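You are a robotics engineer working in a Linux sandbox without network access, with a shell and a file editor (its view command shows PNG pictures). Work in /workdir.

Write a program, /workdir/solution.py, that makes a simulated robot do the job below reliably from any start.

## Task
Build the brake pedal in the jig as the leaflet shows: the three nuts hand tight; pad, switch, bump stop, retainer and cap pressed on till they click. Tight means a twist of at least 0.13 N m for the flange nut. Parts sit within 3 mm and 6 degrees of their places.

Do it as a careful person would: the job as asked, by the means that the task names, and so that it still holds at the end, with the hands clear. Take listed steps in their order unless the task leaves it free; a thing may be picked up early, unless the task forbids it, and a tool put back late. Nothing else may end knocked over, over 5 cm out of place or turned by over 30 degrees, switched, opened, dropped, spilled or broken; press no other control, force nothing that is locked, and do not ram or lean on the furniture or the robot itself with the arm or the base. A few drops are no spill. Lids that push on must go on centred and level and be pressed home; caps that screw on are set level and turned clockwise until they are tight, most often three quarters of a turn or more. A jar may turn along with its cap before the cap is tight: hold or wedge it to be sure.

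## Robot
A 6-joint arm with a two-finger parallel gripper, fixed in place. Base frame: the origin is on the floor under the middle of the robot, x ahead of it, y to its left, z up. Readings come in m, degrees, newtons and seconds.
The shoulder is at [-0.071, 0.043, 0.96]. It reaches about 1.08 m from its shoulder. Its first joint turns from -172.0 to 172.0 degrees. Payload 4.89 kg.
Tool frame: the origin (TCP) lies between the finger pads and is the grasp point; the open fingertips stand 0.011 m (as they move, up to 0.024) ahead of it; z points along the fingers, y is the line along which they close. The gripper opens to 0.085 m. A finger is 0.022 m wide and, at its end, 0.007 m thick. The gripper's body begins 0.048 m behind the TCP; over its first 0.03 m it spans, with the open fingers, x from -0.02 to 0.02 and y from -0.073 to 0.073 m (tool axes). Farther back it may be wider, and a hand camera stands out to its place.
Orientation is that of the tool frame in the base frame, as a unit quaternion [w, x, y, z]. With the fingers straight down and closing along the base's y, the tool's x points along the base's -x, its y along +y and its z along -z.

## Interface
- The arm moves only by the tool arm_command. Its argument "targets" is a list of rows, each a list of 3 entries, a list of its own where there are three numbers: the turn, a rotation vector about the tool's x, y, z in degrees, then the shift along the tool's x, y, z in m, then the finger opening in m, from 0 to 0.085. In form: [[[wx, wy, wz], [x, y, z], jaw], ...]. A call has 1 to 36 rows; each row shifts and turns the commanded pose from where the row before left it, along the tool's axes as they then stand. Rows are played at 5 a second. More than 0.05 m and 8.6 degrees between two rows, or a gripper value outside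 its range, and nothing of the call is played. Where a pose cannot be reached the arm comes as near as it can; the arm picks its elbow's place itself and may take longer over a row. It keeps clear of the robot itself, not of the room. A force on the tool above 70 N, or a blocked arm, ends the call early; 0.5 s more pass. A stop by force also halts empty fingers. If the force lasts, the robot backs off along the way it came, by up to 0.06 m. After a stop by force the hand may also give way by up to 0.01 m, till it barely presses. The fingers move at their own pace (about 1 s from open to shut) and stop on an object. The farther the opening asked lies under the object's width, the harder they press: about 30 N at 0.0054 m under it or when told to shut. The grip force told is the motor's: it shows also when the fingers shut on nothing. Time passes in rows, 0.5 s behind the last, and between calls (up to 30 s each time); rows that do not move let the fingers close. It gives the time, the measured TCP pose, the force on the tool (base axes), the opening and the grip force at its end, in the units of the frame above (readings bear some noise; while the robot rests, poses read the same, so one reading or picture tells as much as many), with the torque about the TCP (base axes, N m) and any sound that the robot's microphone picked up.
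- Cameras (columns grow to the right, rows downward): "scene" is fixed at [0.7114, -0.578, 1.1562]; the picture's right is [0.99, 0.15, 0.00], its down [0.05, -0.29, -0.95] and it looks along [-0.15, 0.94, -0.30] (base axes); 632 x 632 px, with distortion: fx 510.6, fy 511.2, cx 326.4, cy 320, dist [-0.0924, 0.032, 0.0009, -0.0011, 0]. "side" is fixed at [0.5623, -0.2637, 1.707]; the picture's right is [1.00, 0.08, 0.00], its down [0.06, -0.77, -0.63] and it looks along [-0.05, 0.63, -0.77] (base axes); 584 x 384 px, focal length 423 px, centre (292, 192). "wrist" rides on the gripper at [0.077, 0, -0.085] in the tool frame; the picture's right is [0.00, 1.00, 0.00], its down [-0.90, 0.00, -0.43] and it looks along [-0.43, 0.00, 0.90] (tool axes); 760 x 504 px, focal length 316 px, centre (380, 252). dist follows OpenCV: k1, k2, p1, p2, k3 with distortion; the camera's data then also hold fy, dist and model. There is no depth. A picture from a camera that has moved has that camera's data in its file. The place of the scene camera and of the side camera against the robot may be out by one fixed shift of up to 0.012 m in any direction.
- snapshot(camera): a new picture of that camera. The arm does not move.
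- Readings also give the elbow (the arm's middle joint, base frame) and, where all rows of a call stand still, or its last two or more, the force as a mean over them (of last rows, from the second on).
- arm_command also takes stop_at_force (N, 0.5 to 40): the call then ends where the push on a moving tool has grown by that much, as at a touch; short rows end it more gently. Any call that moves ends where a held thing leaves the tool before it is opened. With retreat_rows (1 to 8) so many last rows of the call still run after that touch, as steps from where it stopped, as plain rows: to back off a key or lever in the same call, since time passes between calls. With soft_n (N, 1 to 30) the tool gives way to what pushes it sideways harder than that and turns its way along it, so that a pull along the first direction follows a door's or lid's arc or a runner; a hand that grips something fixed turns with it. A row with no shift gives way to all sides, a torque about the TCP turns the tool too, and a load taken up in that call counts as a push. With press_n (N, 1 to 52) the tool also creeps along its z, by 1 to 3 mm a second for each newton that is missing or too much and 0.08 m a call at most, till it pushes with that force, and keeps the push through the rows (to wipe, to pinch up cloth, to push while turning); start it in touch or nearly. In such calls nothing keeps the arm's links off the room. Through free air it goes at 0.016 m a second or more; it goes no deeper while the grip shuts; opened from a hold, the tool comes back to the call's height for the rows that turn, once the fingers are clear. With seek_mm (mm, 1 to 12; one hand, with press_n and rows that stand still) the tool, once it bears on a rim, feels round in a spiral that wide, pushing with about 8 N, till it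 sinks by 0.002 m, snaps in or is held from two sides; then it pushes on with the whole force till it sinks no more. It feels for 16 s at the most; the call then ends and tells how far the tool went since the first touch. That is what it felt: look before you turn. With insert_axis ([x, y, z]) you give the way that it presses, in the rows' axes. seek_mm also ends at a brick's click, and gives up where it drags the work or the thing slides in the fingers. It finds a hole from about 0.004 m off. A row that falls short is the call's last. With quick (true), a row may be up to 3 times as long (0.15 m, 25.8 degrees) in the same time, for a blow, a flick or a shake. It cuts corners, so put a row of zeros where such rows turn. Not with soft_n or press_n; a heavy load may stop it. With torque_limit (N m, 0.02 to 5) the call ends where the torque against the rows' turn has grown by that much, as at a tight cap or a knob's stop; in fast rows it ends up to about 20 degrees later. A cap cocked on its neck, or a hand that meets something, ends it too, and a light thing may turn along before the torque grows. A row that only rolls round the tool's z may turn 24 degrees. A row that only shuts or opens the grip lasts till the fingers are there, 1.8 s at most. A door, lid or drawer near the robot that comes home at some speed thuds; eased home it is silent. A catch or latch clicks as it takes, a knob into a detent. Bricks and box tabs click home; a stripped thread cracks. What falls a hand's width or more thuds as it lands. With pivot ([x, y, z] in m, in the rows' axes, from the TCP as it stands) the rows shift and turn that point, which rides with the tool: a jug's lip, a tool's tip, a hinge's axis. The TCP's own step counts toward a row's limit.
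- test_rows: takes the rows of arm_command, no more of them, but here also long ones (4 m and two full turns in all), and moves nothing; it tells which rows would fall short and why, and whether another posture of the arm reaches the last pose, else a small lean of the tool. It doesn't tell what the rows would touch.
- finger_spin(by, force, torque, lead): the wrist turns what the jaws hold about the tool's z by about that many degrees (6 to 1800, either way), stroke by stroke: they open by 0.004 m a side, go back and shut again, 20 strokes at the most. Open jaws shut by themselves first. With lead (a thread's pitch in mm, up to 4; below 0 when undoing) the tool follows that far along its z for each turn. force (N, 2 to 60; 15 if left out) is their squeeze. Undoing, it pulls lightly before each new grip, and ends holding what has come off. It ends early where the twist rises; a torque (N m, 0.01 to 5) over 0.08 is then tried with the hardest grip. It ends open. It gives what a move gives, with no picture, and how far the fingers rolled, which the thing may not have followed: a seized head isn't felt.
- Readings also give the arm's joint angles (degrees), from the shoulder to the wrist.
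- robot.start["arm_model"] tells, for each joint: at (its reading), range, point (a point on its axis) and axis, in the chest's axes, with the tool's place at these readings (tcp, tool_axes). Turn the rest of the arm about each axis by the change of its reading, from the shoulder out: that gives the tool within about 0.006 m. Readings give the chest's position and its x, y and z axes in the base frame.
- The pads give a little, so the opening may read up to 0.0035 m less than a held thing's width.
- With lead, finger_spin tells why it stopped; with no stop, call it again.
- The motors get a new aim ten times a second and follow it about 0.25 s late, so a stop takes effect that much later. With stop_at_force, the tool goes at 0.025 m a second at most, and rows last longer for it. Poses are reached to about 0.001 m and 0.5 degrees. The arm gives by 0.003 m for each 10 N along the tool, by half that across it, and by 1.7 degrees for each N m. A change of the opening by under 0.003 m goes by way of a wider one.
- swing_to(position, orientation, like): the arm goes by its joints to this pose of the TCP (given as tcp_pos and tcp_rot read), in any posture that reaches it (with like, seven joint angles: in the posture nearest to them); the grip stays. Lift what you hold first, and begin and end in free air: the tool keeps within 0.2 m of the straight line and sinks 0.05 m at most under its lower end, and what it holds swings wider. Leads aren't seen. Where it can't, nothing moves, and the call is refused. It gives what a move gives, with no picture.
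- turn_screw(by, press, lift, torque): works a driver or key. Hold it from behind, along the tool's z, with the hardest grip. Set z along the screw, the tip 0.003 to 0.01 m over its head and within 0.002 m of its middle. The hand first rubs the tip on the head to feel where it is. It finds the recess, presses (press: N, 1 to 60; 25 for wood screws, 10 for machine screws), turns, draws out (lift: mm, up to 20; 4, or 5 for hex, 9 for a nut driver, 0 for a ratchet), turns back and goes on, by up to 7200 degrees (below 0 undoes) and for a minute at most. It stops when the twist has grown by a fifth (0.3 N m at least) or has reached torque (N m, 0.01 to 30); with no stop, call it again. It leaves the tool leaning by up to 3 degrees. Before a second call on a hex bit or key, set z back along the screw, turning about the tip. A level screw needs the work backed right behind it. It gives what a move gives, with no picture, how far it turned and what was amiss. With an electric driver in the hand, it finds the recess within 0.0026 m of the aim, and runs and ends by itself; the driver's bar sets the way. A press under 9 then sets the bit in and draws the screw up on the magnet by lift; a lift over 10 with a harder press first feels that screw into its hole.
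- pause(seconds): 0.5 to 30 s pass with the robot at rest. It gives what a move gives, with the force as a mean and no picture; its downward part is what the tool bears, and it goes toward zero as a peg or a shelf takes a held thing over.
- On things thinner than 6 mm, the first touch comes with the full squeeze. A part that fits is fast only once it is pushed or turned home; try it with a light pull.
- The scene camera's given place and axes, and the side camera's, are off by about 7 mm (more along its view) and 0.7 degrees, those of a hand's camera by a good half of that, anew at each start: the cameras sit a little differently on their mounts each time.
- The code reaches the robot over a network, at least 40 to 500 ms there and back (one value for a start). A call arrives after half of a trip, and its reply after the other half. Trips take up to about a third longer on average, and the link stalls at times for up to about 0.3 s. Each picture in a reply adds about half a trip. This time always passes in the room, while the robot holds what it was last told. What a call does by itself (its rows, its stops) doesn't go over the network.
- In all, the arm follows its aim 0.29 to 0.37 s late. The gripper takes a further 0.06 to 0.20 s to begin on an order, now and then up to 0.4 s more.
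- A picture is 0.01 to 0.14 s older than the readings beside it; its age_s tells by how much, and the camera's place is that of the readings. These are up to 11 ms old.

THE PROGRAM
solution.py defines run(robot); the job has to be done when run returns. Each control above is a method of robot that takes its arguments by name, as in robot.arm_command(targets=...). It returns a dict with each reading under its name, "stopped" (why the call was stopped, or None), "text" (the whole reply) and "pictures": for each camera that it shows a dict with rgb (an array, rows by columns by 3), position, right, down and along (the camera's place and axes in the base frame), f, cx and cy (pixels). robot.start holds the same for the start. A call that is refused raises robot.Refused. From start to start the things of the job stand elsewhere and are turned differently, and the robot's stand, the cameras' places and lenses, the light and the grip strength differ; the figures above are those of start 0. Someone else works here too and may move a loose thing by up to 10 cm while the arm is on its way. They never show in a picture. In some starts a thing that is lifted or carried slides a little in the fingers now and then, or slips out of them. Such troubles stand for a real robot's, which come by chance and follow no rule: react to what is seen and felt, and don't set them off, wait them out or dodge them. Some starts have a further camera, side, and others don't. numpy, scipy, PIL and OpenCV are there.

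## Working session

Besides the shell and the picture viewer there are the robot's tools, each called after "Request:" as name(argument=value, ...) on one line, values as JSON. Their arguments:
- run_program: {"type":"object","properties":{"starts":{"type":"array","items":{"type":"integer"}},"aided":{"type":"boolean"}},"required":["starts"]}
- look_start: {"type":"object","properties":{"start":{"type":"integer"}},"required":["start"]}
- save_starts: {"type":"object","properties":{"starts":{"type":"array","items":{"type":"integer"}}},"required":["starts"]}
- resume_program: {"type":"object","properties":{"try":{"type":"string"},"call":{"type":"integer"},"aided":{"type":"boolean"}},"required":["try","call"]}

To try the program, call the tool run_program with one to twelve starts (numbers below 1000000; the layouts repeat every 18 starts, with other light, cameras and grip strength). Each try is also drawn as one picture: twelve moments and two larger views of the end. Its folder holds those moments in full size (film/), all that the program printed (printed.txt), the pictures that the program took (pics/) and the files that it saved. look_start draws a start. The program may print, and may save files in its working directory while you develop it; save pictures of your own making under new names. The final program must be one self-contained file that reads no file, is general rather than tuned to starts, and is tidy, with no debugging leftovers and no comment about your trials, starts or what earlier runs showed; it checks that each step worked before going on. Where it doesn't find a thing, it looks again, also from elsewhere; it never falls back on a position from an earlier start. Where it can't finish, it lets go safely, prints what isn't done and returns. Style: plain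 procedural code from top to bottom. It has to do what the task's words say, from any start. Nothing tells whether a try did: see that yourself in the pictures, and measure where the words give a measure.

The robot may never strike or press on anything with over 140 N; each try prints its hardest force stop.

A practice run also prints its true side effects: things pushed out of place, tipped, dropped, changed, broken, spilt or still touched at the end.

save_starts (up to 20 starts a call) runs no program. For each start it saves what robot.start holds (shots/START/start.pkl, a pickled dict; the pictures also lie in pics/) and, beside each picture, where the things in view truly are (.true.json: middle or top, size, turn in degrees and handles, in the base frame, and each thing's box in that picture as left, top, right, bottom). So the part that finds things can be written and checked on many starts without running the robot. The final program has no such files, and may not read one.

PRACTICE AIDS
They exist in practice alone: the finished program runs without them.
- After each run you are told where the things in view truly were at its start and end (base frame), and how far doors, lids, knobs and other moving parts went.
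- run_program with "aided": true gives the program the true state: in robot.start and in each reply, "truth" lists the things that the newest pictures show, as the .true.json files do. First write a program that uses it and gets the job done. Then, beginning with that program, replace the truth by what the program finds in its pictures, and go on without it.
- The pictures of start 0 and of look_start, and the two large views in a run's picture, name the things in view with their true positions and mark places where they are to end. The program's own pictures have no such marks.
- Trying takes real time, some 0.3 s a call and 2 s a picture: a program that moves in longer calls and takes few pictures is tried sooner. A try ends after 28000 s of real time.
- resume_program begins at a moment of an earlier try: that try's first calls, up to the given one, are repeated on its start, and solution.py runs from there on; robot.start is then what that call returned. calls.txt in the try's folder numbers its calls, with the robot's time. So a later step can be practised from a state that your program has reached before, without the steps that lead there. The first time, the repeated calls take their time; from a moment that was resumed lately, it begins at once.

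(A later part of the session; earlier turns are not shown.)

```bash
cd /workdir/dev; cat p03_vision.py p04_motion.py
```

```text
# ---------------------------------------------------------------- pictures

def picture_pose(picture):
    frame = np.eye(4)
    frame[:3, :3] = Rotation.from_matrix(np.c_[picture["right"], picture["down"], picture["along"]]).as_matrix()
    frame[:3, 3] = np.array(picture["position"]) * 1000
    return frame


def bench_colour(rgb, smooth):
    """The colour of the light grey, smooth ground in the clear part of a picture."""
    colours = rgb[:270][smooth[:270]].astype(float)
    grey = colours[np.ptp(colours, axis=1) <= max(0.22, np.percentile(np.ptp(colours, axis=1) / (colours.max(1) + 1), 30))
                   * (colours.max(1) + 1)]
    return np.median(grey[grey.sum(1) >= 0.6 * np.percentile(grey.sum(1), 75)], 0)


def make_view(picture, tool, mount, jaw):
    """A picture of the hand camera, with what is needed to lay models over it."""
    image = cv2.GaussianBlur(np.sqrt(picture["rgb"].astype(np.float32) * 255), (0, 0), 0.6)
    dx, dy = (cv2.Sobel(image, cv2.CV_32F, *order) / 8 for order in ((1, 0), (0, 1)))
    strength = np.sqrt((dx * dx + dy * dy).mean(2))
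    grain = max(1.0, 1.5 * float(np.percentile(strength, 35)))
    # Edge directions as doubled angles, so that clutter cancels out; all clear edges count alike.
    field = np.dstack([(dx * dx - dy * dy).mean(2), (2 * dx * dy).mean(2)])
    field /= (strength ** 2 + (3 * grain) ** 2)[..., None]
    return SimpleNamespace(rgb=picture["rgb"], image=image, strength=strength, grain=grain, field=field, tool=tool,
                           camera=tool @ mount, jaw=jaw, f=picture["f"], centre=np.array([picture["cx"], picture["cy"]]),
                           bench=bench_colour(picture["rgb"], strength < 2 * grain))


def project(view, points):
    local = apply(inv(view.camera), points)
    return local[..., :2] / np.maximum(local[..., 2:], 1) * view.f + view.centre


def ground(view, pixels, z):
    """Where the rays through these pixels meet the level z."""
    pixels = np.asarray(pixels, float)
    rays = np.concatenate([(pixels - view.centre) / view.f, np.ones_like(pixels[..., :1])], -1) @ view.camera[:3, :3].T
    return view.camera[:3, 3] + rays * (z - view.camera[2, 3]) / np.minimum(rays[..., 2:], -1e-3)


def in_sight(view, points):
    """Which points lie inside the picture and are not behind the hand."""
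    pixels = project(view, points)
    inside = ((pixels > 3) & (pixels < np.array(view.rgb.shape[1::-1]) - 4)).all(1)
    start, eye = apply(inv(view.tool), points).T[:, None], (inv(view.tool) @ view.camera)[:3, 3, None, None]
    blocks = hand_blocks(view.jaw)[:-2].T[..., None]
    margins = np.where(np.arange(blocks.shape[1]) < 2, 0.5, 2.0)[:, None]
    a, b = (blocks[0::2] - margins - start) / (eye - start), (blocks[1::2] + margins - start) / (eye - start)
    return inside & (np.maximum(np.minimum(a, b).max(0), 0) >= np.minimum(np.maximum(a, b).min(0), 1)).all(0)


def sample(image, pixels):
    pixels = np.asarray(pixels, np.float32)
    return cv2.remap(image, pixels[..., 0], pixels[..., 1], cv2.INTER_LINEAR)


def silhouette(view, things):
    """The part of the picture that these things cover, each a pair of (solids, pose)."""
    mask = np.zeros(view.rgb.shape[:2], np.uint8)
    for solids, frame in things:
        for solid in solids:
            points = apply(frame @ solid.at, solid.edges[:, :3])
            points = points[apply(inv(view.camera), points)[:, 2] > 10]
            if len(points):
                cv2.fillConvexPoly(mask, cv2.convexHull(np.round(project(view, points)).astype(np.int32)), 1)
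    return mask


def seen_edges(view, solids, frame, others=()):
    """The model's edge points that this view shows: in space, in the picture, and their normals there."""
    eye = view.camera[:3, 3]
    points, directions = edge_points(solids, apply(inv(frame), eye))
    points, directions = apply(frame, points), directions @ frame[:3, :3].T
    rays = (points - eye) / np.linalg.norm(points - eye, axis=1, keepdims=True)
    keep = (np.abs((rays * directions).sum(1)) < 0.97) & in_sight(view, points)
    keep[keep] = ~hidden(points[keep], eye, [(solids, frame), *others])
    points, directions = points[keep], directions[keep]
    pixels = project(view, points)
    normals = (project(view, points + 0.1 * directions) - pixels)[:, ::-1] * [1, -1]
    return points, pixels, normals / np.linalg.norm(normals, axis=1, keepdims=True)


def edges_across(view, pixels, normals, width):
    """The picture's edges along each normal: how far off they are, and a weight for each."""
    steps = np.arange(-width - 1, width + 1.01, 0.5)
    line = pixels[:, None] + normals[:, None] * steps[:, None]
    beside = (normals[:, ::-1] * [1, -1])[:, None]
    profile = sum(sample(view.image, line + k * beside) for k in (-1, 0, 1)) / 3
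    slope = np.sqrt(((profile[:, 2:] - profile[:, :-2]) ** 2).mean(2))
    slope = ndimage.convolve1d(slope, [0.25, 0.5, 0.25], axis=1)
    left, middle, right = slope[:, :-2], slope[:, 1:-1], slope[:, 2:]
    offsets = steps[2:-2] + np.clip(0.25 * (left - right) / np.minimum(left - 2 * middle + right, -1e-6), -0.5, 0.5)
    weights = np.clip((middle - 1.5 * view.grain) / (7 * view.grain), 0, 1) * (1 + middle / 60)
    return offsets, np.where((middle >= left) & (middle > right), weights, 0)


def edge_motion(view, points, normals, about):
    """How far each edge point moves along its normal in the picture for each of the six moves of a frame."""
    local = apply(inv(view.camera), points)
    pull = np.c_[normals, -(normals * local[:, :2]).sum(1) / local[:, 2]] * view.f / local[:, 2:]
    pull = pull @ view.camera[:3, :3].T @ about[:3, :3]
    return np.hstack([pull, np.radians(np.cross(apply(inv(about), points), pull))])


def best_step(motion, offsets, weights, stiffness, drawn_to, blur):
    """The change of the unknowns that brings the model's edges onto those of the picture."""
    step = np.zeros(motion.shape[1])
    for _ in range(6):
        match = weights * np.exp(-0.5 * ((offsets - (motion @ step)[:, None]) / blur) ** 2)
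        match /= match.sum(1, keepdims=True) + 0.3
        normal = motion.T @ (motion * match.sum(1)[:, None]) + np.diag(stiffness)
        step = np.linalg.solve(normal, motion.T @ (match * offsets).sum(1) + stiffness * drawn_to)
    return step


def agreement(views, solids, frame, others=()):
    """How well the model's edges lie on edges of the pictures (0 to 1), and how many of them show."""
    scores = [np.zeros(0)]
    for view in views:
        _, pixels, normals = seen_edges(view, solids, frame, others)
        if len(pixels):
            offsets, weights = edges_across(view, pixels, normals, 2)
            field = sample(view.field, pixels[None])[0]
            aligned = field[:, 0] * (normals[:, 0] ** 2 - normals[:, 1] ** 2) + 2 * field[:, 1] * normals.prod(1)
            aligned = np.clip(aligned / (np.linalg.norm(field, axis=1) + 1e-3), 0, 1)
            scores.append((np.minimum(2 * weights, 1) * np.exp(-0.5 * (offsets / 0.9) ** 2)).max(1) * aligned)
    scores = np.concatenate(scores)
    return float(scores.sum() / max(len(scores), 25)), len(scores)


def fit(views, solids, frame, spread, others=(), about=None, blurs=(2.5, 1.5, 1.0, 0.7)):
    """Moves a model onto the pictures' edges. spread tells how far it may be off in each move of `about`."""
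    about = pose(*frame[:3, 3]) if about is None else about
    stiffness = 4 / np.maximum(np.array(spread, float), 1e-3) ** 2
    moved = np.zeros(6)
    result = frame
    for blur in blurs:
        rows = []
        for view in views:
            points, pixels, normals = seen_edges(view, solids, result, others)
            if len(points):
                rows.append((edge_motion(view, points, normals, about @ twist(moved)),
                             *edges_across(view, pixels, normals, round(2 + 2.5 * blur))))
        if not rows:
            break
        step = best_step(*map(np.vstack, zip(*rows)), stiffness, -moved, blur)
        moved = untwist(twist(moved) @ twist(step))
        result = about @ twist(moved) @ inv(about) @ frame
    return result


def scan(view, solids, frame, radius, yaws=(0,), others=(), about=(0, 0, 0)):
    """Slides the model level within the radius, at each of these turns about a point of it, to where it fits best."""
    centre = apply(frame, about)
    pixel = np.linalg.norm(centre - view.camera[:3, 3]) / view.f
    step = max(1.5 * pixel, radius / 20)
    field = cv2.GaussianBlur(view.field, (0, 0), 0.6 * step / pixel)
    shifts = np.mgrid[-20:21, -20:21].reshape(2, -1).T * step
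    shifts = shifts[np.hypot(*shifts.T) <= radius]
    lens = np.array([[view.f, 0, 0], [0, view.f, 0], [*view.centre, 1]])
    slides = (shifts @ view.camera[:2, :3] @ lens).T.astype(np.float32)[..., None]
    best, best_score = frame, -1.0
    for yaw in yaws:
        trial = pose(*centre, yaw) @ pose(*-centre) @ frame
        points, pixels, normals = seen_edges(view, solids, trial, others)
        if len(points) < 10:
            continue
        thinned = slice(None, None, len(points) // 200 + 1)
        points, normals = points[thinned], normals[thinned]
        u, v, w = (apply(inv(view.camera), points) @ lens).T.astype(np.float32)[:, None] + slides
        found = cv2.remap(field, u / w, v / w, cv2.INTER_LINEAR)
        wanted = np.c_[normals[:, 0] ** 2 - normals[:, 1] ** 2, 2 * normals.prod(1)].astype(np.float32)
        scores = found.reshape(len(shifts), -1) @ wanted.ravel() / (len(points) + 10)
        if scores.max() > best_score:
            best, best_score = pose(*shifts[scores.argmax()]) @ trial, float(scores.max())
    return best



# ---------------------------------------------------------------- moving the arm

SHOULDER = np.array([60.0, 0.0, 960.0])    # where the arm's first two axes meet
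OPEN = 85.0


class Trouble(Exception):
    """A step did not go as it should."""


def arm_posture(tool):
    """For a tool pose: the first joint's angle, the wrist's roll, the arm's stretch and the wrist's three joints."""
    centre = tool[:3, 3] - 242 * tool[:3, 2]
    x, y, _ = centre - SHOULDER
    swing = np.arctan2(y, x) - np.arcsin(134 / max(np.hypot(x, y), 135))
    side = np.array([-np.sin(swing), np.cos(swing), 0])
    link = np.cross(tool[:3, 2], side)
    link /= np.linalg.norm(link)
    joints = np.array([centre, centre - 100 * link, centre - 100 * link - 134 * side])
    roll = np.degrees(np.arctan2(link @ tool[:3, 1], -link @ tool[:3, 0]))
    return np.degrees(swing), roll, np.linalg.norm(joints[2] - SHOULDER), joints


def reachable(tool):
    _, roll, stretch, _ = arm_posture(tool)
    return abs(roll) < 168 and 200 < stretch < 805


def outward(point):
    """The level direction from the arm's foot to a point."""
    return np.r_[point[:2] - SHOULDER[:2], 0] / np.hypot(*(point[:2] - SHOULDER[:2]))


def turned_about(point, turn):
    return pose(*point) @ twist([0, 0, 0, *turn]) @ pose(*-np.asarray(point))


def leaned_into_reach(tool, point):
    """The tool pose, leaned outward about the point as far as the arm needs."""
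    for lean in range(0, 60, 3):
        leaned = turned_about(point, lean * np.cross(outward(point), [0, 0, 1])) @ tool
        if arm_posture(leaned)[2] < 795:
            break
    return leaned


def to_polar(tool):
    """A tool pose as radius, bearing, height, lean (two numbers) and a yaw that never crosses the wrist's stop."""
    x, y, _ = tool[:3, 3] - SHOULDER
    axis = np.cross((tool @ DOWN)[2, :3], [0, 0, 1])
    lean = axis / max(np.linalg.norm(axis), 1e-9) * tilt_of(tool @ DOWN)
    swing, roll, _, _ = arm_posture(tool)
    yaw = yaw_of(tool @ DOWN @ twist([0, 0, 0, *-lean]))
    return np.array([np.hypot(x, y), np.arctan2(y, x), tool[2, 3], *lean[:2], swing - roll + wrap(yaw - swing + roll)])


def from_polar(polar):
    radius, bearing, z, lean_x, lean_y, yaw = polar
    x, y = SHOULDER[:2] + radius * np.array([np.cos(bearing), np.sin(bearing)])
    return pose(x, y, z, yaw) @ twist([0, 0, 0, lean_x, lean_y, 0]) @ DOWN


def path(start, goal, step=45.0):
    """Tool poses from start to goal, each one row from the last, setting off and arriving gently."""
    a, b = to_polar(start), to_polar(goal)
    change = b - a
    length = np.linalg.norm([change[0], change[1] * max(a[0], b[0]), change[2]])
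    count = int(np.ceil(max(length / step, (np.hypot(*change[3:5]) + abs(change[5])) / min(8.0, step / 4), 1)))
    speeds = np.ones(count) if count < 3 else np.r_[0.3, 0.7, np.ones(count - 1), 0.7, 0.3]
    return [from_polar(a + change * share) for share in np.cumsum(speeds) / speeds.sum()]


def take_reading(rig, reply):
    w, x, y, z = reply["tcp_rot"]
    rig.tool = np.eye(4)
    rig.tool[:3, :3] = Rotation.from_quat([x, y, z, w]).as_matrix()
    rig.tool[:3, 3] = np.array(reply["tcp_pos"]) * 1000
    rig.width = reply["grip_width"] * 1000
    rig.force = np.array(reply["wrist_force"])
    rig.reply = reply
    rig.heard += str(reply.get("heard") or "").split()
    return reply


def play(rig, frames, **options):
    """Moves the tool through these poses; gives the reason if that was cut short."""
    steps = [untwist(inv(a) @ b) for a, b in zip([rig.tool, *frames], frames)]
    rows = [[step[3:].tolist(), (step[:3] / 1000).tolist(), rig.jaw / 1000] for step in steps]
    for first in range(0, len(rows), 36):
        stopped = take_reading(rig, rig.robot.arm_command(targets=rows[first:first + 36], **options))["stopped"]
        if stopped:
            return stopped
    return None


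def move(rig, *goals, step=45.0):
    """A free move through the goals, which nothing should stop."""
    frames = []
    for goal in goals:
        frames += path(frames[-1] if frames else rig.tool, goal, step)
    stopped = play(rig, frames)
    if stopped:
        raise Trouble(f"a free move was stopped: {stopped}")


def settle(rig, goal, within=0.5, point=(0, 0, 0)):
    """Works the tool onto the goal, and above all a point that rides with it, as closely as the arm allows."""
    for _ in range(6):
        off = apply(goal, point) - apply(rig.tool, point)
        if np.hypot(*rig.force[:2]) > 4:
            break
        if np.linalg.norm(untwist(inv(rig.tool) @ goal)[3:]) > 0.5:
            move(rig, goal)
        elif np.hypot(*off[:2]) > within or abs(off[2]) > max(within, 0.7):
            move(rig, pose(*off) @ rig.tool)
        else:
            break


def set_jaw(rig, opening):
    rig.jaw = float(np.clip(opening, 0, OPEN))
    play(rig, [rig.tool])


def look(rig):
    """A new view of the hand camera."""
    picture = rig.robot.snapshot(camera="wrist")["pictures"]["wrist"]
    return make_view(picture, pose(*rig.bias) @ picture_pose(picture) @ inv(CAMERA), rig.mount, rig.width)


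def looking_at(point, yaw, distance, lean=(0, 0)):
    """The tool pose in which the camera has the point in the clear part of its picture."""
    tool = twist([*point, *lean, 0]) @ pose(yaw=yaw) @ DOWN @ pose(0.15 * distance - 77, 0, 85 - distance)
    return leaned_into_reach(tool, np.asarray(point, float))


def make_rig(robot):
    """The record of the robot's state and of all that it knows about the bench."""
    rig = SimpleNamespace(robot=robot, mount=CAMERA, jaw=OPEN, parts=[], carried=None, held=None, heard=[])
    take_reading(rig, robot.start)
    rig.bias = (rig.tool - picture_pose(robot.start["pictures"]["wrist"]) @ inv(CAMERA))[:3, 3]
    return rig
```

```bash
cd /workdir/dev; cat p05_find.py p06_parts.py p07_room.py
```

```text
# ---------------------------------------------------------------- finding the jig

BENCH = 740.0    # about where the bench top is; the views of the jig tell it exactly
LEVEL = (20, 20, 0.01, 0.01, 0.01, 10)    # how a thing that stands on the bench may be off


def blobs(mask, smallest, largest=np.inf):
    """The pixels of each patch of a mask, largest patch first."""
    count, labels, stats, _ = cv2.connectedComponentsWithStats(mask.astype(np.uint8))
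    order = [k for k in 1 + np.argsort(-stats[1:, 4]) if smallest <= stats[k, 4] <= largest]
    return [np.argwhere(labels == k)[:, ::-1] for k in order]


def jig_in(view):
    """The jig's pose in a view from high up, found by its blue posts, and how well it fits."""
    red, green, blue = np.moveaxis(view.rgb.astype(float), 2, 0)
    patches = blobs(0.75 * blue > np.maximum(red, green) + 5, 25, 2500)
    places = [ground(view, pixels.mean(0), BENCH + 37) for pixels in patches]
    best, best_score = None, 0.0
    for x, y, _ in [place for place in places if np.hypot(*place[:2]) < 1050][:6]:
        frame = scan(view, JIG, pose(x - 137, y, BENCH), 36, range(0, 360, 5), about=(137, 0, 0))
        frame = fit([view], JIG, frame, (20, 20, 10, 0.01, 0.01, 10))
        score, count = agreement([view], JIG, frame)
        if count > 200 and score > best_score:
            best, best_score = frame, score
    return best, best_score


def find_jig(rig):
    """Looks round from high up till the jig shows, then from right above it."""
    first = np.degrees(to_polar(rig.tool)[1])
    for radius in (600, 480, 700):
        for bearing in sorted(np.clip(first + np.array([0, -35, 35, -70, 70, -105, 105]), -120, 140),
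                              key=lambda angle: abs(angle - first)):
            move(rig, from_polar([radius, np.radians(bearing), 1200, 0, 0, bearing]))
            jig, score = jig_in(look(rig))
            if score > 0.25:
                move(rig, looking_at(apply(jig, [115, 60, 0]), yaw_of(jig) + 90, 520))
                view = look(rig)
                jig, score = jig_in(view)
                if score > 0.35:
                    return jig, view
    raise Trouble("the jig was not found")


def calibrate(rig):
    """Views the jig from several sides and feels its height, to learn its pose and how the camera sits on the hand."""
    views, targets, start = [], [], rig.jig

    def solve(height, doubt):
        def misfit(unknowns):
            errors = [(unknowns - np.eye(10)[2] * (height - start[2, 3])) / [20, 20, doubt, 5, 5, 5, 5, 0.7, 0.7, 0.7]]
            rig.jig, rig.mount = start @ pose(*unknowns[:4]), CAMERA @ twist(unknowns[4:])
            for each, (model_points, found) in zip(views, targets):
                each.camera = each.tool @ rig.mount
                errors.append((project(each, apply(rig.jig, model_points)) - found).ravel())
            return np.concatenate(errors)
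        misfit(optimize.least_squares(misfit, np.zeros(10)).x)

    stations = [(60, 90, 260, (0, 0)), (150, 0, 215, (0, -20)), (170, -90, 225, (22, 0)), (50, 180, 215, (0, 20)),
                (30, 90, 195, (0, 0))]
    for x, yaw, distance, lean in stations:
        move(rig, looking_at(apply(rig.jig, [x, 0, 15]), yaw_of(rig.jig) + yaw, distance, rig.jig[:2, :2] @ lean))
        view = look(rig)
        seen = scan(view, JIG, rig.jig, 16, (-2, -1, 0, 1, 2))
        seen = fit([view], JIG, seen, (10, 10, 10, 2, 2, 2), blurs=(3.5, 2.5, 1.5, 1.0, 0.7, 0.7))
        if agreement([view], JIG, seen)[0] > 0.3:
            points, pixels, _ = seen_edges(view, JIG, seen)
            views.append(view)
            targets.append((apply(inv(seen), points[::8]), pixels[::8]))
            solve(start[2, 3], 20)
    if len(views) < 4:
        raise Trouble("the jig was not seen well enough")
    solve(feel_bench(rig), 0.01)
    return views


# ---------------------------------------------------------------- finding the parts

def kind(solids, count, size, colour, period=0, middle=(0, 0)):
    """size: the least and greatest length of its footprint; period: the turn that repeats it (0 if it is round)."""
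    points = np.vstack([apply(solid.at, solid.edges[:, :3]) for solid in solids])
    return SimpleNamespace(solids=solids, count=count, size=size, colour=np.array(colour, float), period=period,
                           middle=np.array([*middle, 0.0]), points=points, height=points[:, 2].max())


# Colours are given against the bench's: the log of brightness, of red over green and of blue over green.
KINDS = {
    "housing": kind(HOUSING, 1, (130, 420), (-1.05, 0, 0.06), 360, (25, 8)),
    "cover": kind(COVER, 1, (130, 420), (-0.95, 0, 0.06), 360, (25, 20)),
    "arm": kind(ARM, 1, (70, 420), (-0.5, 0.03, -0.03), 360, (131, -18)),
    "rack": kind(RACK, 1, (40, 200), (0.15, 0, 0.02), 180),
    "rod": kind(ROD, 1, (60, 200), (-0.2, 0, 0.03), 360, (0, 45)),
    "pad": kind(PAD, 1, (50, 200), (-1.4, 0, 0), 360),
    "switch": kind(SWITCH, 1, (20, 100), (0, 0, 0.04), 360),
    "spring": kind(SPRING, 1, (14, 120), (-0.15, 0, 0.03), 360),
    "spacer": kind(SPACER, 2, (10, 110), (-0.45, 0.15, -0.36)),
    "bump stop": kind(BUMP_STOP, 1, (10, 90), (-0.8, 1.0, -0.07)),
    "retainer": kind(RETAINER, 1, (10, 90), (-0.27, 0.17, -1.0)),
    "sleeve": kind(SLEEVE, 1, (10, 90), (-0.8, -0.55, 0)),
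    "cap": kind(CAP, 1, (10, 90), (-0.6, -0.78, -0.5)),
    "lower bush": kind(LOWER_BUSH, 1, (14, 80), (0, 0, -0.05)),
    "upper bush": kind(UPPER_BUSH, 1, (14, 80), (0.28, 0, 0)),
    "nut": kind(NUT, 3, (12, 80), (-0.18, 0, 0.04), 60),
    "washer": kind(WASHER, 2, (14, 80), (0, 0, 0.03)),
}
CELL = 2.0    # of the map of footprints


def tone(colours, bench):
    """Colours against the bench's, as in KINDS."""
    logs = np.log((colours + 4.0) / (bench + 4.0))
    return np.stack([logs.mean(-1), logs[..., 0] - logs[..., 1], logs[..., 2] - logs[..., 1]], -1)


def not_bench(view):
    """The part of a picture that does not look like bare bench."""
    tones = tone(cv2.GaussianBlur(view.rgb, (0, 0), 1).astype(np.float32), view.bench.astype(np.float32))
    busy = (view.strength > 4 * view.grain) | (tones[..., 0] < -0.6) | (np.abs(tones[..., 1:]).max(2) > 0.16)
    busy = cv2.morphologyEx(busy.astype(np.uint8), cv2.MORPH_CLOSE, np.ones((7, 7), np.uint8))
    _, labels, stats, _ = cv2.connectedComponentsWithStats(1 - busy, connectivity=4)
    return (busy | (stats[:, 4] < 1200)[labels]).astype(np.uint8)


def footprints(rig, views, known):
    """Where something stands on the bench in most of the views: a list of point sets. Known things are left out."""
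    x, y = np.meshgrid(np.arange(-500, 800, CELL), np.arange(-260, 340, CELL))
    grid = apply(rig.jig, np.dstack([x, y, np.full_like(x, 3)]))
    seen, votes = np.zeros(x.shape), np.zeros(x.shape)
    for view in views:
        pixels = project(view, grid)
        rays = grid - view.camera[:3, 3]
        shows = np.hypot(rays[..., 0], rays[..., 1]) < -1.25 * rays[..., 2]
        shows &= sample(cv2.dilate(silhouette(view, known), np.ones((7, 7), np.uint8)), pixels) == 0
        shows[shows] = in_sight(view, grid[shows])
        seen += shows
        votes += shows * sample(not_bench(view), pixels)
    busy = (seen > 1) & (votes > 0.6 * seen)
    bench = np.zeros(x.shape, np.uint8)
    for cells in blobs(cv2.erode(((seen > 1) & (votes == 0)).astype(np.uint8), np.ones((3, 3), np.uint8)), 1500):
        if np.abs(x[0, cells[:, 0]] - 115).min() < 560:
            bench[cells[:, 1], cells[:, 0]] = 1
    if bench.any():
        cv2.fillConvexPoly(bench, cv2.convexHull(cv2.findNonZero(bench)), 1)
    standing = cv2.morphologyEx(bench * busy, cv2.MORPH_OPEN, np.ones((3, 3), np.uint8))
    return [grid[cells[:, 1], cells[:, 0]] for cells in blobs(standing, 14)]


def views_of(views, points, most=4):
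    """Those views that show most of the points, and the steepest of these first."""
    def worth(view):
        ray = points.mean(0) - view.camera[:3, 3]
        return in_sight(view, points).mean() ** 3 * -ray[2] / (ray @ ray)
    worths = np.array([worth(view) for view in views])
    return [views[k] for k in np.argsort(-worths)[:most] if worths[k] > 0.15 * worths.max()]


def colour_of(views, solids, frame):
    """The tone of the picture inside a model's outline."""
    tones = [np.zeros((0, 3))]
    for view in views:
        rows, columns = np.nonzero(cv2.erode(silhouette(view, [(solids, frame)]), np.ones((2, 2), np.uint8)))
        shows = in_sight(view, ground(view, np.c_[columns, rows], frame[2, 3] + 5))
        tones.append(tone(view.rgb[rows[shows], columns[shows]], view.bench))
    tones = np.vstack(tones)
    return np.median(tones, 0) if len(tones) else np.full(3, 9.0)


def colour_match(name, colour):
    wanted = KINDS[name].colour
    off = (colour - wanted) / (np.array([0.35, 0.1, 0.1]) + 0.4 * np.abs(wanted))
    return np.exp(-0.125 * off @ off)


def likeness(views, name, frame, others):
    """How well a part at this pose explains the views, by its edges and its colour (0 to 1)."""
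    solids = KINDS[name].solids
    score, shown = agreement(views, solids, frame, others)
    share = shown / max(sum(len(seen_edges(view, solids, frame)[0]) for view in views), 1)
    return score * min(1, 1.6 * share) * colour_match(name, colour_of(views, solids, frame))


def match(views, name, centre, radius, others):
    """The pose near the centre at which a part of this kind, standing upright, fits the views best, and how well."""
    sort = KINDS[name]
    span = np.linalg.norm(sort.points - sort.middle, axis=1).max()
    turn = np.clip(250 / span, 4, 15)
    best, best_score = None, -1.0
    for view in views[:2]:
        frame = scan(view, sort.solids, pose(*centre - sort.middle), radius, np.arange(0, sort.period or 1, turn),
                     about=sort.middle)
        if sort.period:
            frame = scan(view, sort.solids, frame, 3 + radius / 10, np.arange(-3, 4) * turn / 4, about=sort.middle)
        frame = fit(views, sort.solids, frame, LEVEL, others, about=frame @ pose(*sort.middle))
        score = likeness(views, name, frame, others)
        if score > best_score:
            best, best_score = frame, score
        if not 0.2 < score < 0.55:
            break
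    return best, best_score


def things(rig, but=None):
    """All that is known to stand on the bench or in the jig, as pairs of (solids, pose)."""
    known = [(KINDS[part.name].solids, part.frame) for part in rig.parts if part is not but and part.frame is not None]
    return [(JIG, rig.jig), (LEAFLET, rig.leaflet), *known]


def identify(rig, views, parts):
    """Gives those of the parts a pose that the views show standing on the bench."""
    known = things(rig)
    offers = []
    for points in footprints(rig, views, known):
        (x, y), radius = cv2.minEnclosingCircle(points[:, :2].astype(np.float32))
        points = points[::len(points) // 60 + 1] + [0, 0, 3]
        best = views_of(views, points)
        colour = np.median(np.vstack([tone(sample(view.rgb, project(view, points)[None])[0], view.bench)
                                      for view in best]), 0)
        for name in {part.name for part in parts}:
            smallest, largest = KINDS[name].size
            if len(best) > 1 and smallest <= 2 * radius <= largest and colour_match(name, colour) > 0.5:
                reach = {"rack": 45, "spring": radius, "arm": max(40, 160 - radius)}.get(name, max(10, 0.6 * radius))
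                offers.append((*match(best, name, np.array([x, y, rig.jig[2, 3]]), reach, known), name))
    taken = []
    for frame, score, name in sorted(offers, key=lambda offer: (offer[2] != "rack", -offer[1])):
        waiting = [part for part in parts if part.name == name and part.frame is None]
        outline = cv2.convexHull(apply(frame, KINDS[name].points)[:, :2].astype(np.float32))
        centre = apply(frame, KINDS[name].middle)[:2]
        free = all(cv2.pointPolygonTest(other, centre, False) < 0 and np.hypot(*centre - at) > 12 for other, at in taken)
        if score > 0.3 and waiting and free:
            waiting[0].frame, waiting[0].score = frame, score
            taken.append((outline if name not in ("arm", "spring") else outline[:1], centre))


# ---------------------------------------------------------------- room for the hand

MARGINS = (0.5, 1.5, 3, 5, 8)
MAP_SIZE = 900
CLEAR_HEIGHT = 128    # above the bench: higher than the finished pedal
BACK_OF_BENCH = [box(-600, 900, 345, 700, 0, 160, spacing=200), box(-600, 900, 470, 700, 0, 900, spacing=200)]
LEAFLET_ROOM = [box(-212, 212, y, 175, 0, min(1.74 * y + 16, 266), spacing=200) for y in range(-3, 150, 6)]


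def hand_points(jaw):
    """Points all over the hand, in the tool's frame."""
    points = []
    for k, block in enumerate(hand_blocks(jaw)):
        spacing = 3 if k < 4 else 6 if k < 15 else 9
        x, y, z = (np.linspace(low, high, int((high - low) / spacing) + 2) for low, high in block.reshape(3, 2))
        grid = np.stack(np.meshgrid(x, y, z[::-1][::2 if k < 15 else 3]), -1).reshape(-1, 3)
        outside = (grid[:, 2] == z[-1]) | np.isin(grid[:, 0], x[[0, -1]]) | np.isin(grid[:, 1], y[[0, -1]])
        points.append(grid[outside] + [0, 0, 0 if k < 2 else 1])
    return np.vstack(points)


def height_map(standing, corner, floor):
    """How high the things stand, in cells of 1 mm from the corner on."""
    shapes = []
    for solids, frame in standing:
        for solid in solids:
            placed = frame @ solid.at
            points = apply(placed, solid.edges[:, :3])
            if placed[2, 2] < 0.999:
                shapes.append((points[:, 2].max(), cv2.convexHull(points[:, :2].astype(np.float32))[:, 0]))
            elif solid.profile is None:
                shapes.append((points[:, 2].max(), solid.outline @ placed[:2, :2].T + placed[:2, 3]))
            else:
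                shapes += [(placed[2, 3] + z, circle(*placed[:2, 3], radius)) for radius, z in solid.profile]
    top = np.full((MAP_SIZE, MAP_SIZE), floor, np.float32)
    for z, outline in sorted(shapes, key=lambda shape: shape[0]):
        cv2.fillPoly(top, [np.round((outline - corner) * 16).astype(np.int32)], float(z), shift=4)
    return top


def surroundings(rig, centre, part, with_part=False):
    """Height maps round the centre, one for each margin by which things other than the part are widened."""
    corner = centre[:2] - MAP_SIZE / 2
    standing = [thing for thing in things(rig, part) if thing[0] is not LEAFLET]
    top = height_map(standing + [(BACK_OF_BENCH, rig.jig), (LEAFLET_ROOM, rig.leaflet)], corner, rig.jig[2, 3])
    own = height_map([(KINDS[part.name].solids, part.frame)] if with_part else [], corner, 0)
    discs = [cv2.getStructuringElement(cv2.MORPH_ELLIPSE, (2 * int(margin) + 1,) * 2) for margin in MARGINS]
    return SimpleNamespace(corner=corner, tops=[np.maximum(cv2.dilate(top, disc), own) for disc in discs])


def clearance(room, tool, hand):
    """The widest margin with which the hand (as points) and the wrist can come straight down to this pose."""
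    joints = arm_posture(tool)[3]
    wrist = [joints + offset for offset in np.c_[np.vstack([circle(0, 0, 60, 8), [(0, 0)]]), np.full(9, -65)]]
    points = np.vstack([apply(tool, hand), *wrist])
    columns, rows = np.clip(np.round(points[:, :2] - room.corner), 0, MAP_SIZE - 1).astype(int).T
    return max([0] + [margin for margin, top in zip(MARGINS, room.tops) if (points[:, 2] > top[rows, columns]).all()])


def moving_points(rig):
    """The hand and what it carries, in the tool's frame."""
    points = hand_points(rig.width)[::5]
    return np.vstack([points, apply(rig.held, KINDS[rig.carried.name].points[::3])]) if rig.carried else points


def raised(rig, tool, points):
    """The tool pose, lifted till the points that ride with it are above all that stands on the bench."""
    return pose(z=max(0, rig.jig[2, 3] + CLEAR_HEIGHT - apply(tool, points)[:, 2].min())) @ tool


def travel(rig, goal):
    """Goes up, across and down to the goal, keeping within reach and away from the leaflet."""
    points = moving_points(rig)
    start, end = raised(rig, rig.tool, points), raised(rig, goal, points)

    def free(tool):
        x, y, z = apply(inv(rig.leaflet) @ tool, points).T
        return arm_posture(tool)[2] < 808 and not ((np.abs(x) < 230) & (z < 280) & (y > z / 1.74 - 20)).any()

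    def drawn_in(tool):
        polar = to_polar(tool)
        return from_polar([min(polar[0], 600), *polar[1:]])

    if gap(rig.tool, goal) < 6 and np.linalg.norm(untwist(inv(rig.tool) @ goal)[3:]) < 6:
        stops = []
    elif all(free(tool) for tool in path(start, end)):
        stops = [start, end]
    else:
        stops = [start, drawn_in(start), drawn_in(end), end]
    move(rig, *stops, goal, step=35.0 if rig.carried else 48.0)
```

```bash
cd /workdir/dev; cat p08_handle.py p09_survey.py
```

```text
# ---------------------------------------------------------------- taking hold of a part

ALL_ROUND = np.arange(0, 360, 10)

# Ways to hold each kind: x, y, height of the fingertips, width, and the directions in which the fingers may close.
GRIPS = {
    "housing": [(25, 64.65, 30, 6.7, (90, 270)), (0, 0, 62.5, 9.6, ALL_ROUND)],
    "washer": [(0, 0, -1.8, 25.8, ALL_ROUND), (0, 0, 2.5, 25.8, ALL_ROUND)],
    "lower bush": [(0, 0, 6, 18, ALL_ROUND)],
    "bump stop": [(0, 0, 10, 15.9, ALL_ROUND)],
    "switch": [(0, 0, 10, 20, (0, 180))],
    "arm": [(111, 0.55, 4, 24, (90.5, 270.5))],
    "upper bush": [(0, 0, 11, 26, ALL_ROUND)],
    "rod": [(0, 0, 1.5, 19.6, (-30, -20, -10, 0, 10, 20, 30, 150, 160, 170, 180, 190, 200, 210))],
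    "sleeve": [(0, 0, 2.5, 17.9, ALL_ROUND)],
    "retainer": [(0, 0, 2, 17.9, ALL_ROUND)],
    "spacer": [(0, 0, 38, 16.8, ALL_ROUND)],
    "spring": [(0, 0, 2.5, 23, (-22, 158))],
    "cover": [(24, 39.25, 6.5, 10.9, (90, 270))],
    "nut": [(0, 0, 3, 16.7, np.arange(0, 360, 60))],
    "pad": [(0, 0.75, 22, 67.6, (0, 180)), (0, 0.75, 28, 15.5, (90, 270))],
    "cap": [(0, 0, 2, 16, ALL_ROUND)],
}


def grips_of(name, leans):
    """Tool poses in the part's frame, leaning about the line along which the fingers close."""
    for rank, (x, y, z, width, directions) in enumerate(GRIPS[name]):
        for direction in directions:
            for lean in leans:
                corner = 11 * np.sin(np.radians(lean)) / (0.15 + abs(np.sin(np.radians(lean))))
                tips = pose(x, y, z + (11 - abs(corner)) * abs(np.sin(np.radians(lean))), direction - 90)
                tool = tips @ twist([0, 0, 0, 0, lean, 0]) @ DOWN @ pose(corner, 0, -tip_reach(width))
                yield SimpleNamespace(tool=tool, width=width, lean=abs(lean), rank=rank)


def goals_like(name, goal):
    """All poses in which the part is as good as at the goal."""
    return [goal @ pose(yaw=yaw) for yaw in np.arange(0, 360, KINDS[name].period or 7.5)]


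def within_reach(rig, tool, hanging):
    """Whether the arm gets to this pose from above, with something hanging so far below the TCP."""
    high = pose(z=max(0, rig.jig[2, 3] + CLEAR_HEIGHT + hanging - tool[2, 3])) @ tool
    return reachable(tool) and reachable(high)


def best_placing(rig, room, grip, goals, drop):
    """Of the part's goals, the one with the most room for the hand that holds it so: its worth, and that goal."""
    hand = np.vstack([hand_points(grip.width), hand_points(grip.width + 6)])
    best = (0, None)
    for goal in goals:
        tool = pose(z=drop) @ goal @ grip.tool
        if within_reach(rig, tool, grip.tool[2, 3]):
            margin = clearance(room, tool, hand)
            worth = margin and margin + 1 - abs(arm_posture(tool)[1]) / 180
            best = max(best, (worth, goal), key=lambda entry: entry[0])
    return best


def choose_grip(rig, part, leans, goal=None, drop=0):
    """The grip with the most room where the part lies, and at its goal if that is given; None if there is none."""
    here = surroundings(rig, part.frame[:3, 3], part, with_part=True)
    there = None if goal is None else surroundings(rig, goal[:3, 3], part)
    hands, placings = {}, {}
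    best, best_worth = None, -np.inf
    for grip in grips_of(part.name, leans):
        tool = part.frame @ grip.tool
        if abs(tool[2, 1]) > 0.05 or not within_reach(rig, tool, grip.tool[2, 3]):
            continue
        for spare in (12, 7):
            if (grip.width, spare) not in hands:
                hands[grip.width, spare] = np.vstack([hand_points(grip.width + more) for more in (3.5, spare)])
            margin = clearance(here, tool, hands[grip.width, spare])
            if margin and there:
                key = (grip.rank, grip.lean, yaw_of(grip.tool) if KINDS[part.name].period == 360 else 0)
                if key not in placings:
                    placings[key] = best_placing(rig, there, grip, goals_like(part.name, goal), drop)[0]
                margin = min(margin, 2 * placings[key])
            worth = min(margin, 5) + 0.1 * margin + 0.3 * spare - 4 * grip.rank - 0.3 * grip.lean
            worth -= abs(arm_posture(tool)[1]) / 180
            if margin and worth > best_worth:
                best, best_worth = SimpleNamespace(**vars(grip), opening=grip.width + spare, margin=margin), worth
    return best


def lower_to(rig, tool, force=6.0, pace=3.0, **options):
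    """Moves slowly to the pose, stopping at a touch; gives how far above it the tool ended."""
    count = int(np.linalg.norm(tool[:3, 3] - rig.tool[:3, 3]) / pace) + 1
    change = untwist(inv(rig.tool) @ tool)
    rig.stopped = play(rig, [rig.tool @ twist(change * (k + 1) / count) for k in range(count)], stop_at_force=force,
                       **options)
    return rig.tool[2, 3] - tool[2, 3]


def check_part(rig, part, views, radius=8):
    """Refines the part's pose from new views; False if it is no longer there."""
    sort = KINDS[part.name]
    others = things(rig, part)
    turns = (-4, -2, 0, 2, 4) if sort.period else (0,)
    frame = scan(views[0], sort.solids, part.frame, radius, turns, others, sort.middle)
    frame = fit(views, sort.solids, frame, LEVEL, others, about=frame @ pose(*sort.middle))
    if likeness(views, part.name, frame, others) < 0.3:
        return False
    part.frame = frame
    return True


def grasp(rig, part, grip):
    """Takes the part with this grip after a last look at it; False if it has moved or was missed."""
    sort = KINDS[part.name]
    tool = part.frame @ grip.tool
    rise = max(apply(part.frame, sort.points)[:, 2].max() + 18 - (tool[2, 3] - tip_reach(grip.width)), 32)
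    rig.jaw = min(grip.opening, OPEN)
    travel(rig, pose(z=rise) @ tool)
    settle(rig, pose(z=rise) @ tool, 1.0)
    if not check_part(rig, part, [look(rig)]) or gap(part.frame @ grip.tool, tool) > max(3, grip.margin):
        return False
    tool = part.frame @ grip.tool
    settle(rig, pose(z=rise) @ tool, 1.0)
    if lower_to(rig, tool) > 2.5:
        move(rig, pose(z=rise) @ rig.tool)
        return False
    settle(rig, tool, 0.8)
    if part.name == "washer" and grip.rank:
        lower_to(rig, tool @ pose(z=5), 3.0)
    set_jaw(rig, 0)
    if not -4.5 < rig.width - grip.width < 2:
        set_jaw(rig, grip.opening)
        move(rig, pose(z=rise) @ rig.tool)
        return False
    off = untwist(inv(rig.tool) @ tool)
    rig.carried, rig.held, rig.grip = part, twist(off * [1, 0, 1, 0, 1, 0]) @ inv(grip.tool), grip
    part.frame = None
    return True


def let_go(rig, spare=6):
    """Opens the fingers and lifts them off the part."""
    part = rig.carried
    part.frame = rig.tool @ rig.held
    rig.carried = None
    set_jaw(rig, rig.grip.width + spare)


# ---------------------------------------------------------------- the survey

def feel_bench(rig):
    """The bench's height, from a touch of the shut fingers on the jig's plate."""
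    rig.jaw = 0.0
    plate = rig.jig @ pose(205, 15, 12 + tip_reach(0), 90) @ DOWN
    move(rig, pose(z=110) @ plate, pose(z=8) @ plate)
    lower_to(rig, pose(z=-6) @ plate, 4.0)
    height = rig.tool[2, 3] - tip_reach(0) - 12
    touched = rig.stopped
    rig.jaw = OPEN
    move(rig, pose(z=110) @ plate)
    if not touched:
        raise Trouble("the jig's plate was not felt")
    return height


def find_leaflet(rig, views):
    """The pose of the leaflet that stands behind the jig."""
    frame = scan(views[0], LEAFLET, rig.jig @ pose(115, 230, 0), 160, range(-16, 17, 2))
    frame = scan(views[0], LEAFLET, frame, 20, (-1, 0, 1))
    return fit(views, LEAFLET, frame, LEVEL, blurs=(4, 2.5, 1.5))


def survey(rig):
    """Views of the whole bench, each place from at least two sides."""
    stations = [(-200, 140, 90), (150, 140, 90), (500, 140, 90), (500, -110, 90), (150, -110, 90), (-200, -110, 90),
                (-280, 30, 180), (-50, 30, 180), (180, 30, 180), (410, 30, 180), (620, 30, 180)]
    views = []
    for x, y, yaw in stations:
        move(rig, looking_at(apply(rig.jig, [x, y, 0]), yaw_of(rig.jig) + yaw, 335), step=48.0)
        views.append(look(rig))
    return views


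def find_washers(rig, views, washers):
    """Finds washers on the rack: on a bar, leaning against one or lying between them."""
    rack = next(part.frame for part in rig.parts if part.name == "rack")
    others = things(rig)
    starts = [pose(bar, 0, 12) for bar in (-30, 30)] + [pose(x, 0, 4) for x in (-12, 12)]
    starts += [twist([bar + 8 * side, 0, 10, 0, 32 * side, 0]) for bar in (-30, 30) for side in (-1, 1)]
    offers = []
    for start in starts:
        for view in views[:2]:
            frame = scan(view, WASHER, rack @ start, 16)
            spread = (10, 10, 2, 0.01, 6, 0.01) if tilt_of(start) else LEVEL
            frame = fit(views, WASHER, frame, spread, others, about=pose(*frame[:3, 3], yaw_of(rack)))
            offers.append((agreement(views, WASHER, frame, others)[0], frame))
    for score, frame in sorted(offers, key=lambda offer: -offer[0]):
        waiting = [part for part in washers if part.frame is None]
        if score > 0.35 and waiting and all(gap(frame, other) > 18 for solids, other in things(rig) if solids is WASHER):
            waiting[0].frame, waiting[0].score = frame, score


def close_views(rig, point, distance, yaws):
    views = []
    rig.jaw = OPEN
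    for yaw in yaws:
        travel(rig, looking_at(point, yaw, distance))
        views.append(look(rig))
    return views


def look_again(rig, part, near):
    """Finds a part that is not where it was: round the point first, then all over the bench."""
    part.frame = None
    lost = [other for other in rig.parts if other.frame is None and other is not rig.carried]
    point = np.r_[near[:2], rig.jig[2, 3]]
    bearing = np.degrees(to_polar(pose(*point) @ DOWN)[1])
    identify(rig, close_views(rig, point, 270, bearing + np.array([-70, 0, 70])), lost)
    if part.frame is None:
        identify(rig, survey(rig), lost)


def prepare(rig):
    rig.jig, overview = find_jig(rig)
    views = calibrate(rig)
    rig.leaflet = find_leaflet(rig, [overview])
    views += survey(rig)
    rig.leaflet = fit(views, LEAFLET, rig.leaflet, LEVEL, blurs=(4, 2.5, 1.5))
    rig.parts = [SimpleNamespace(name=name, frame=None, fitted=False) for name in KINDS for _ in range(KINDS[name].count)]
    identify(rig, views, [part for part in rig.parts if part.name != "washer"])
    rack = next(part for part in rig.parts if part.name == "rack")
    views = close_views(rig, rack.frame[:3, 3], 200, yaw_of(rig.jig) + np.array([180, 90, 0]))
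    check_part(rig, rack, views)
    find_washers(rig, views, [part for part in rig.parts if part.name == "washer"])
```

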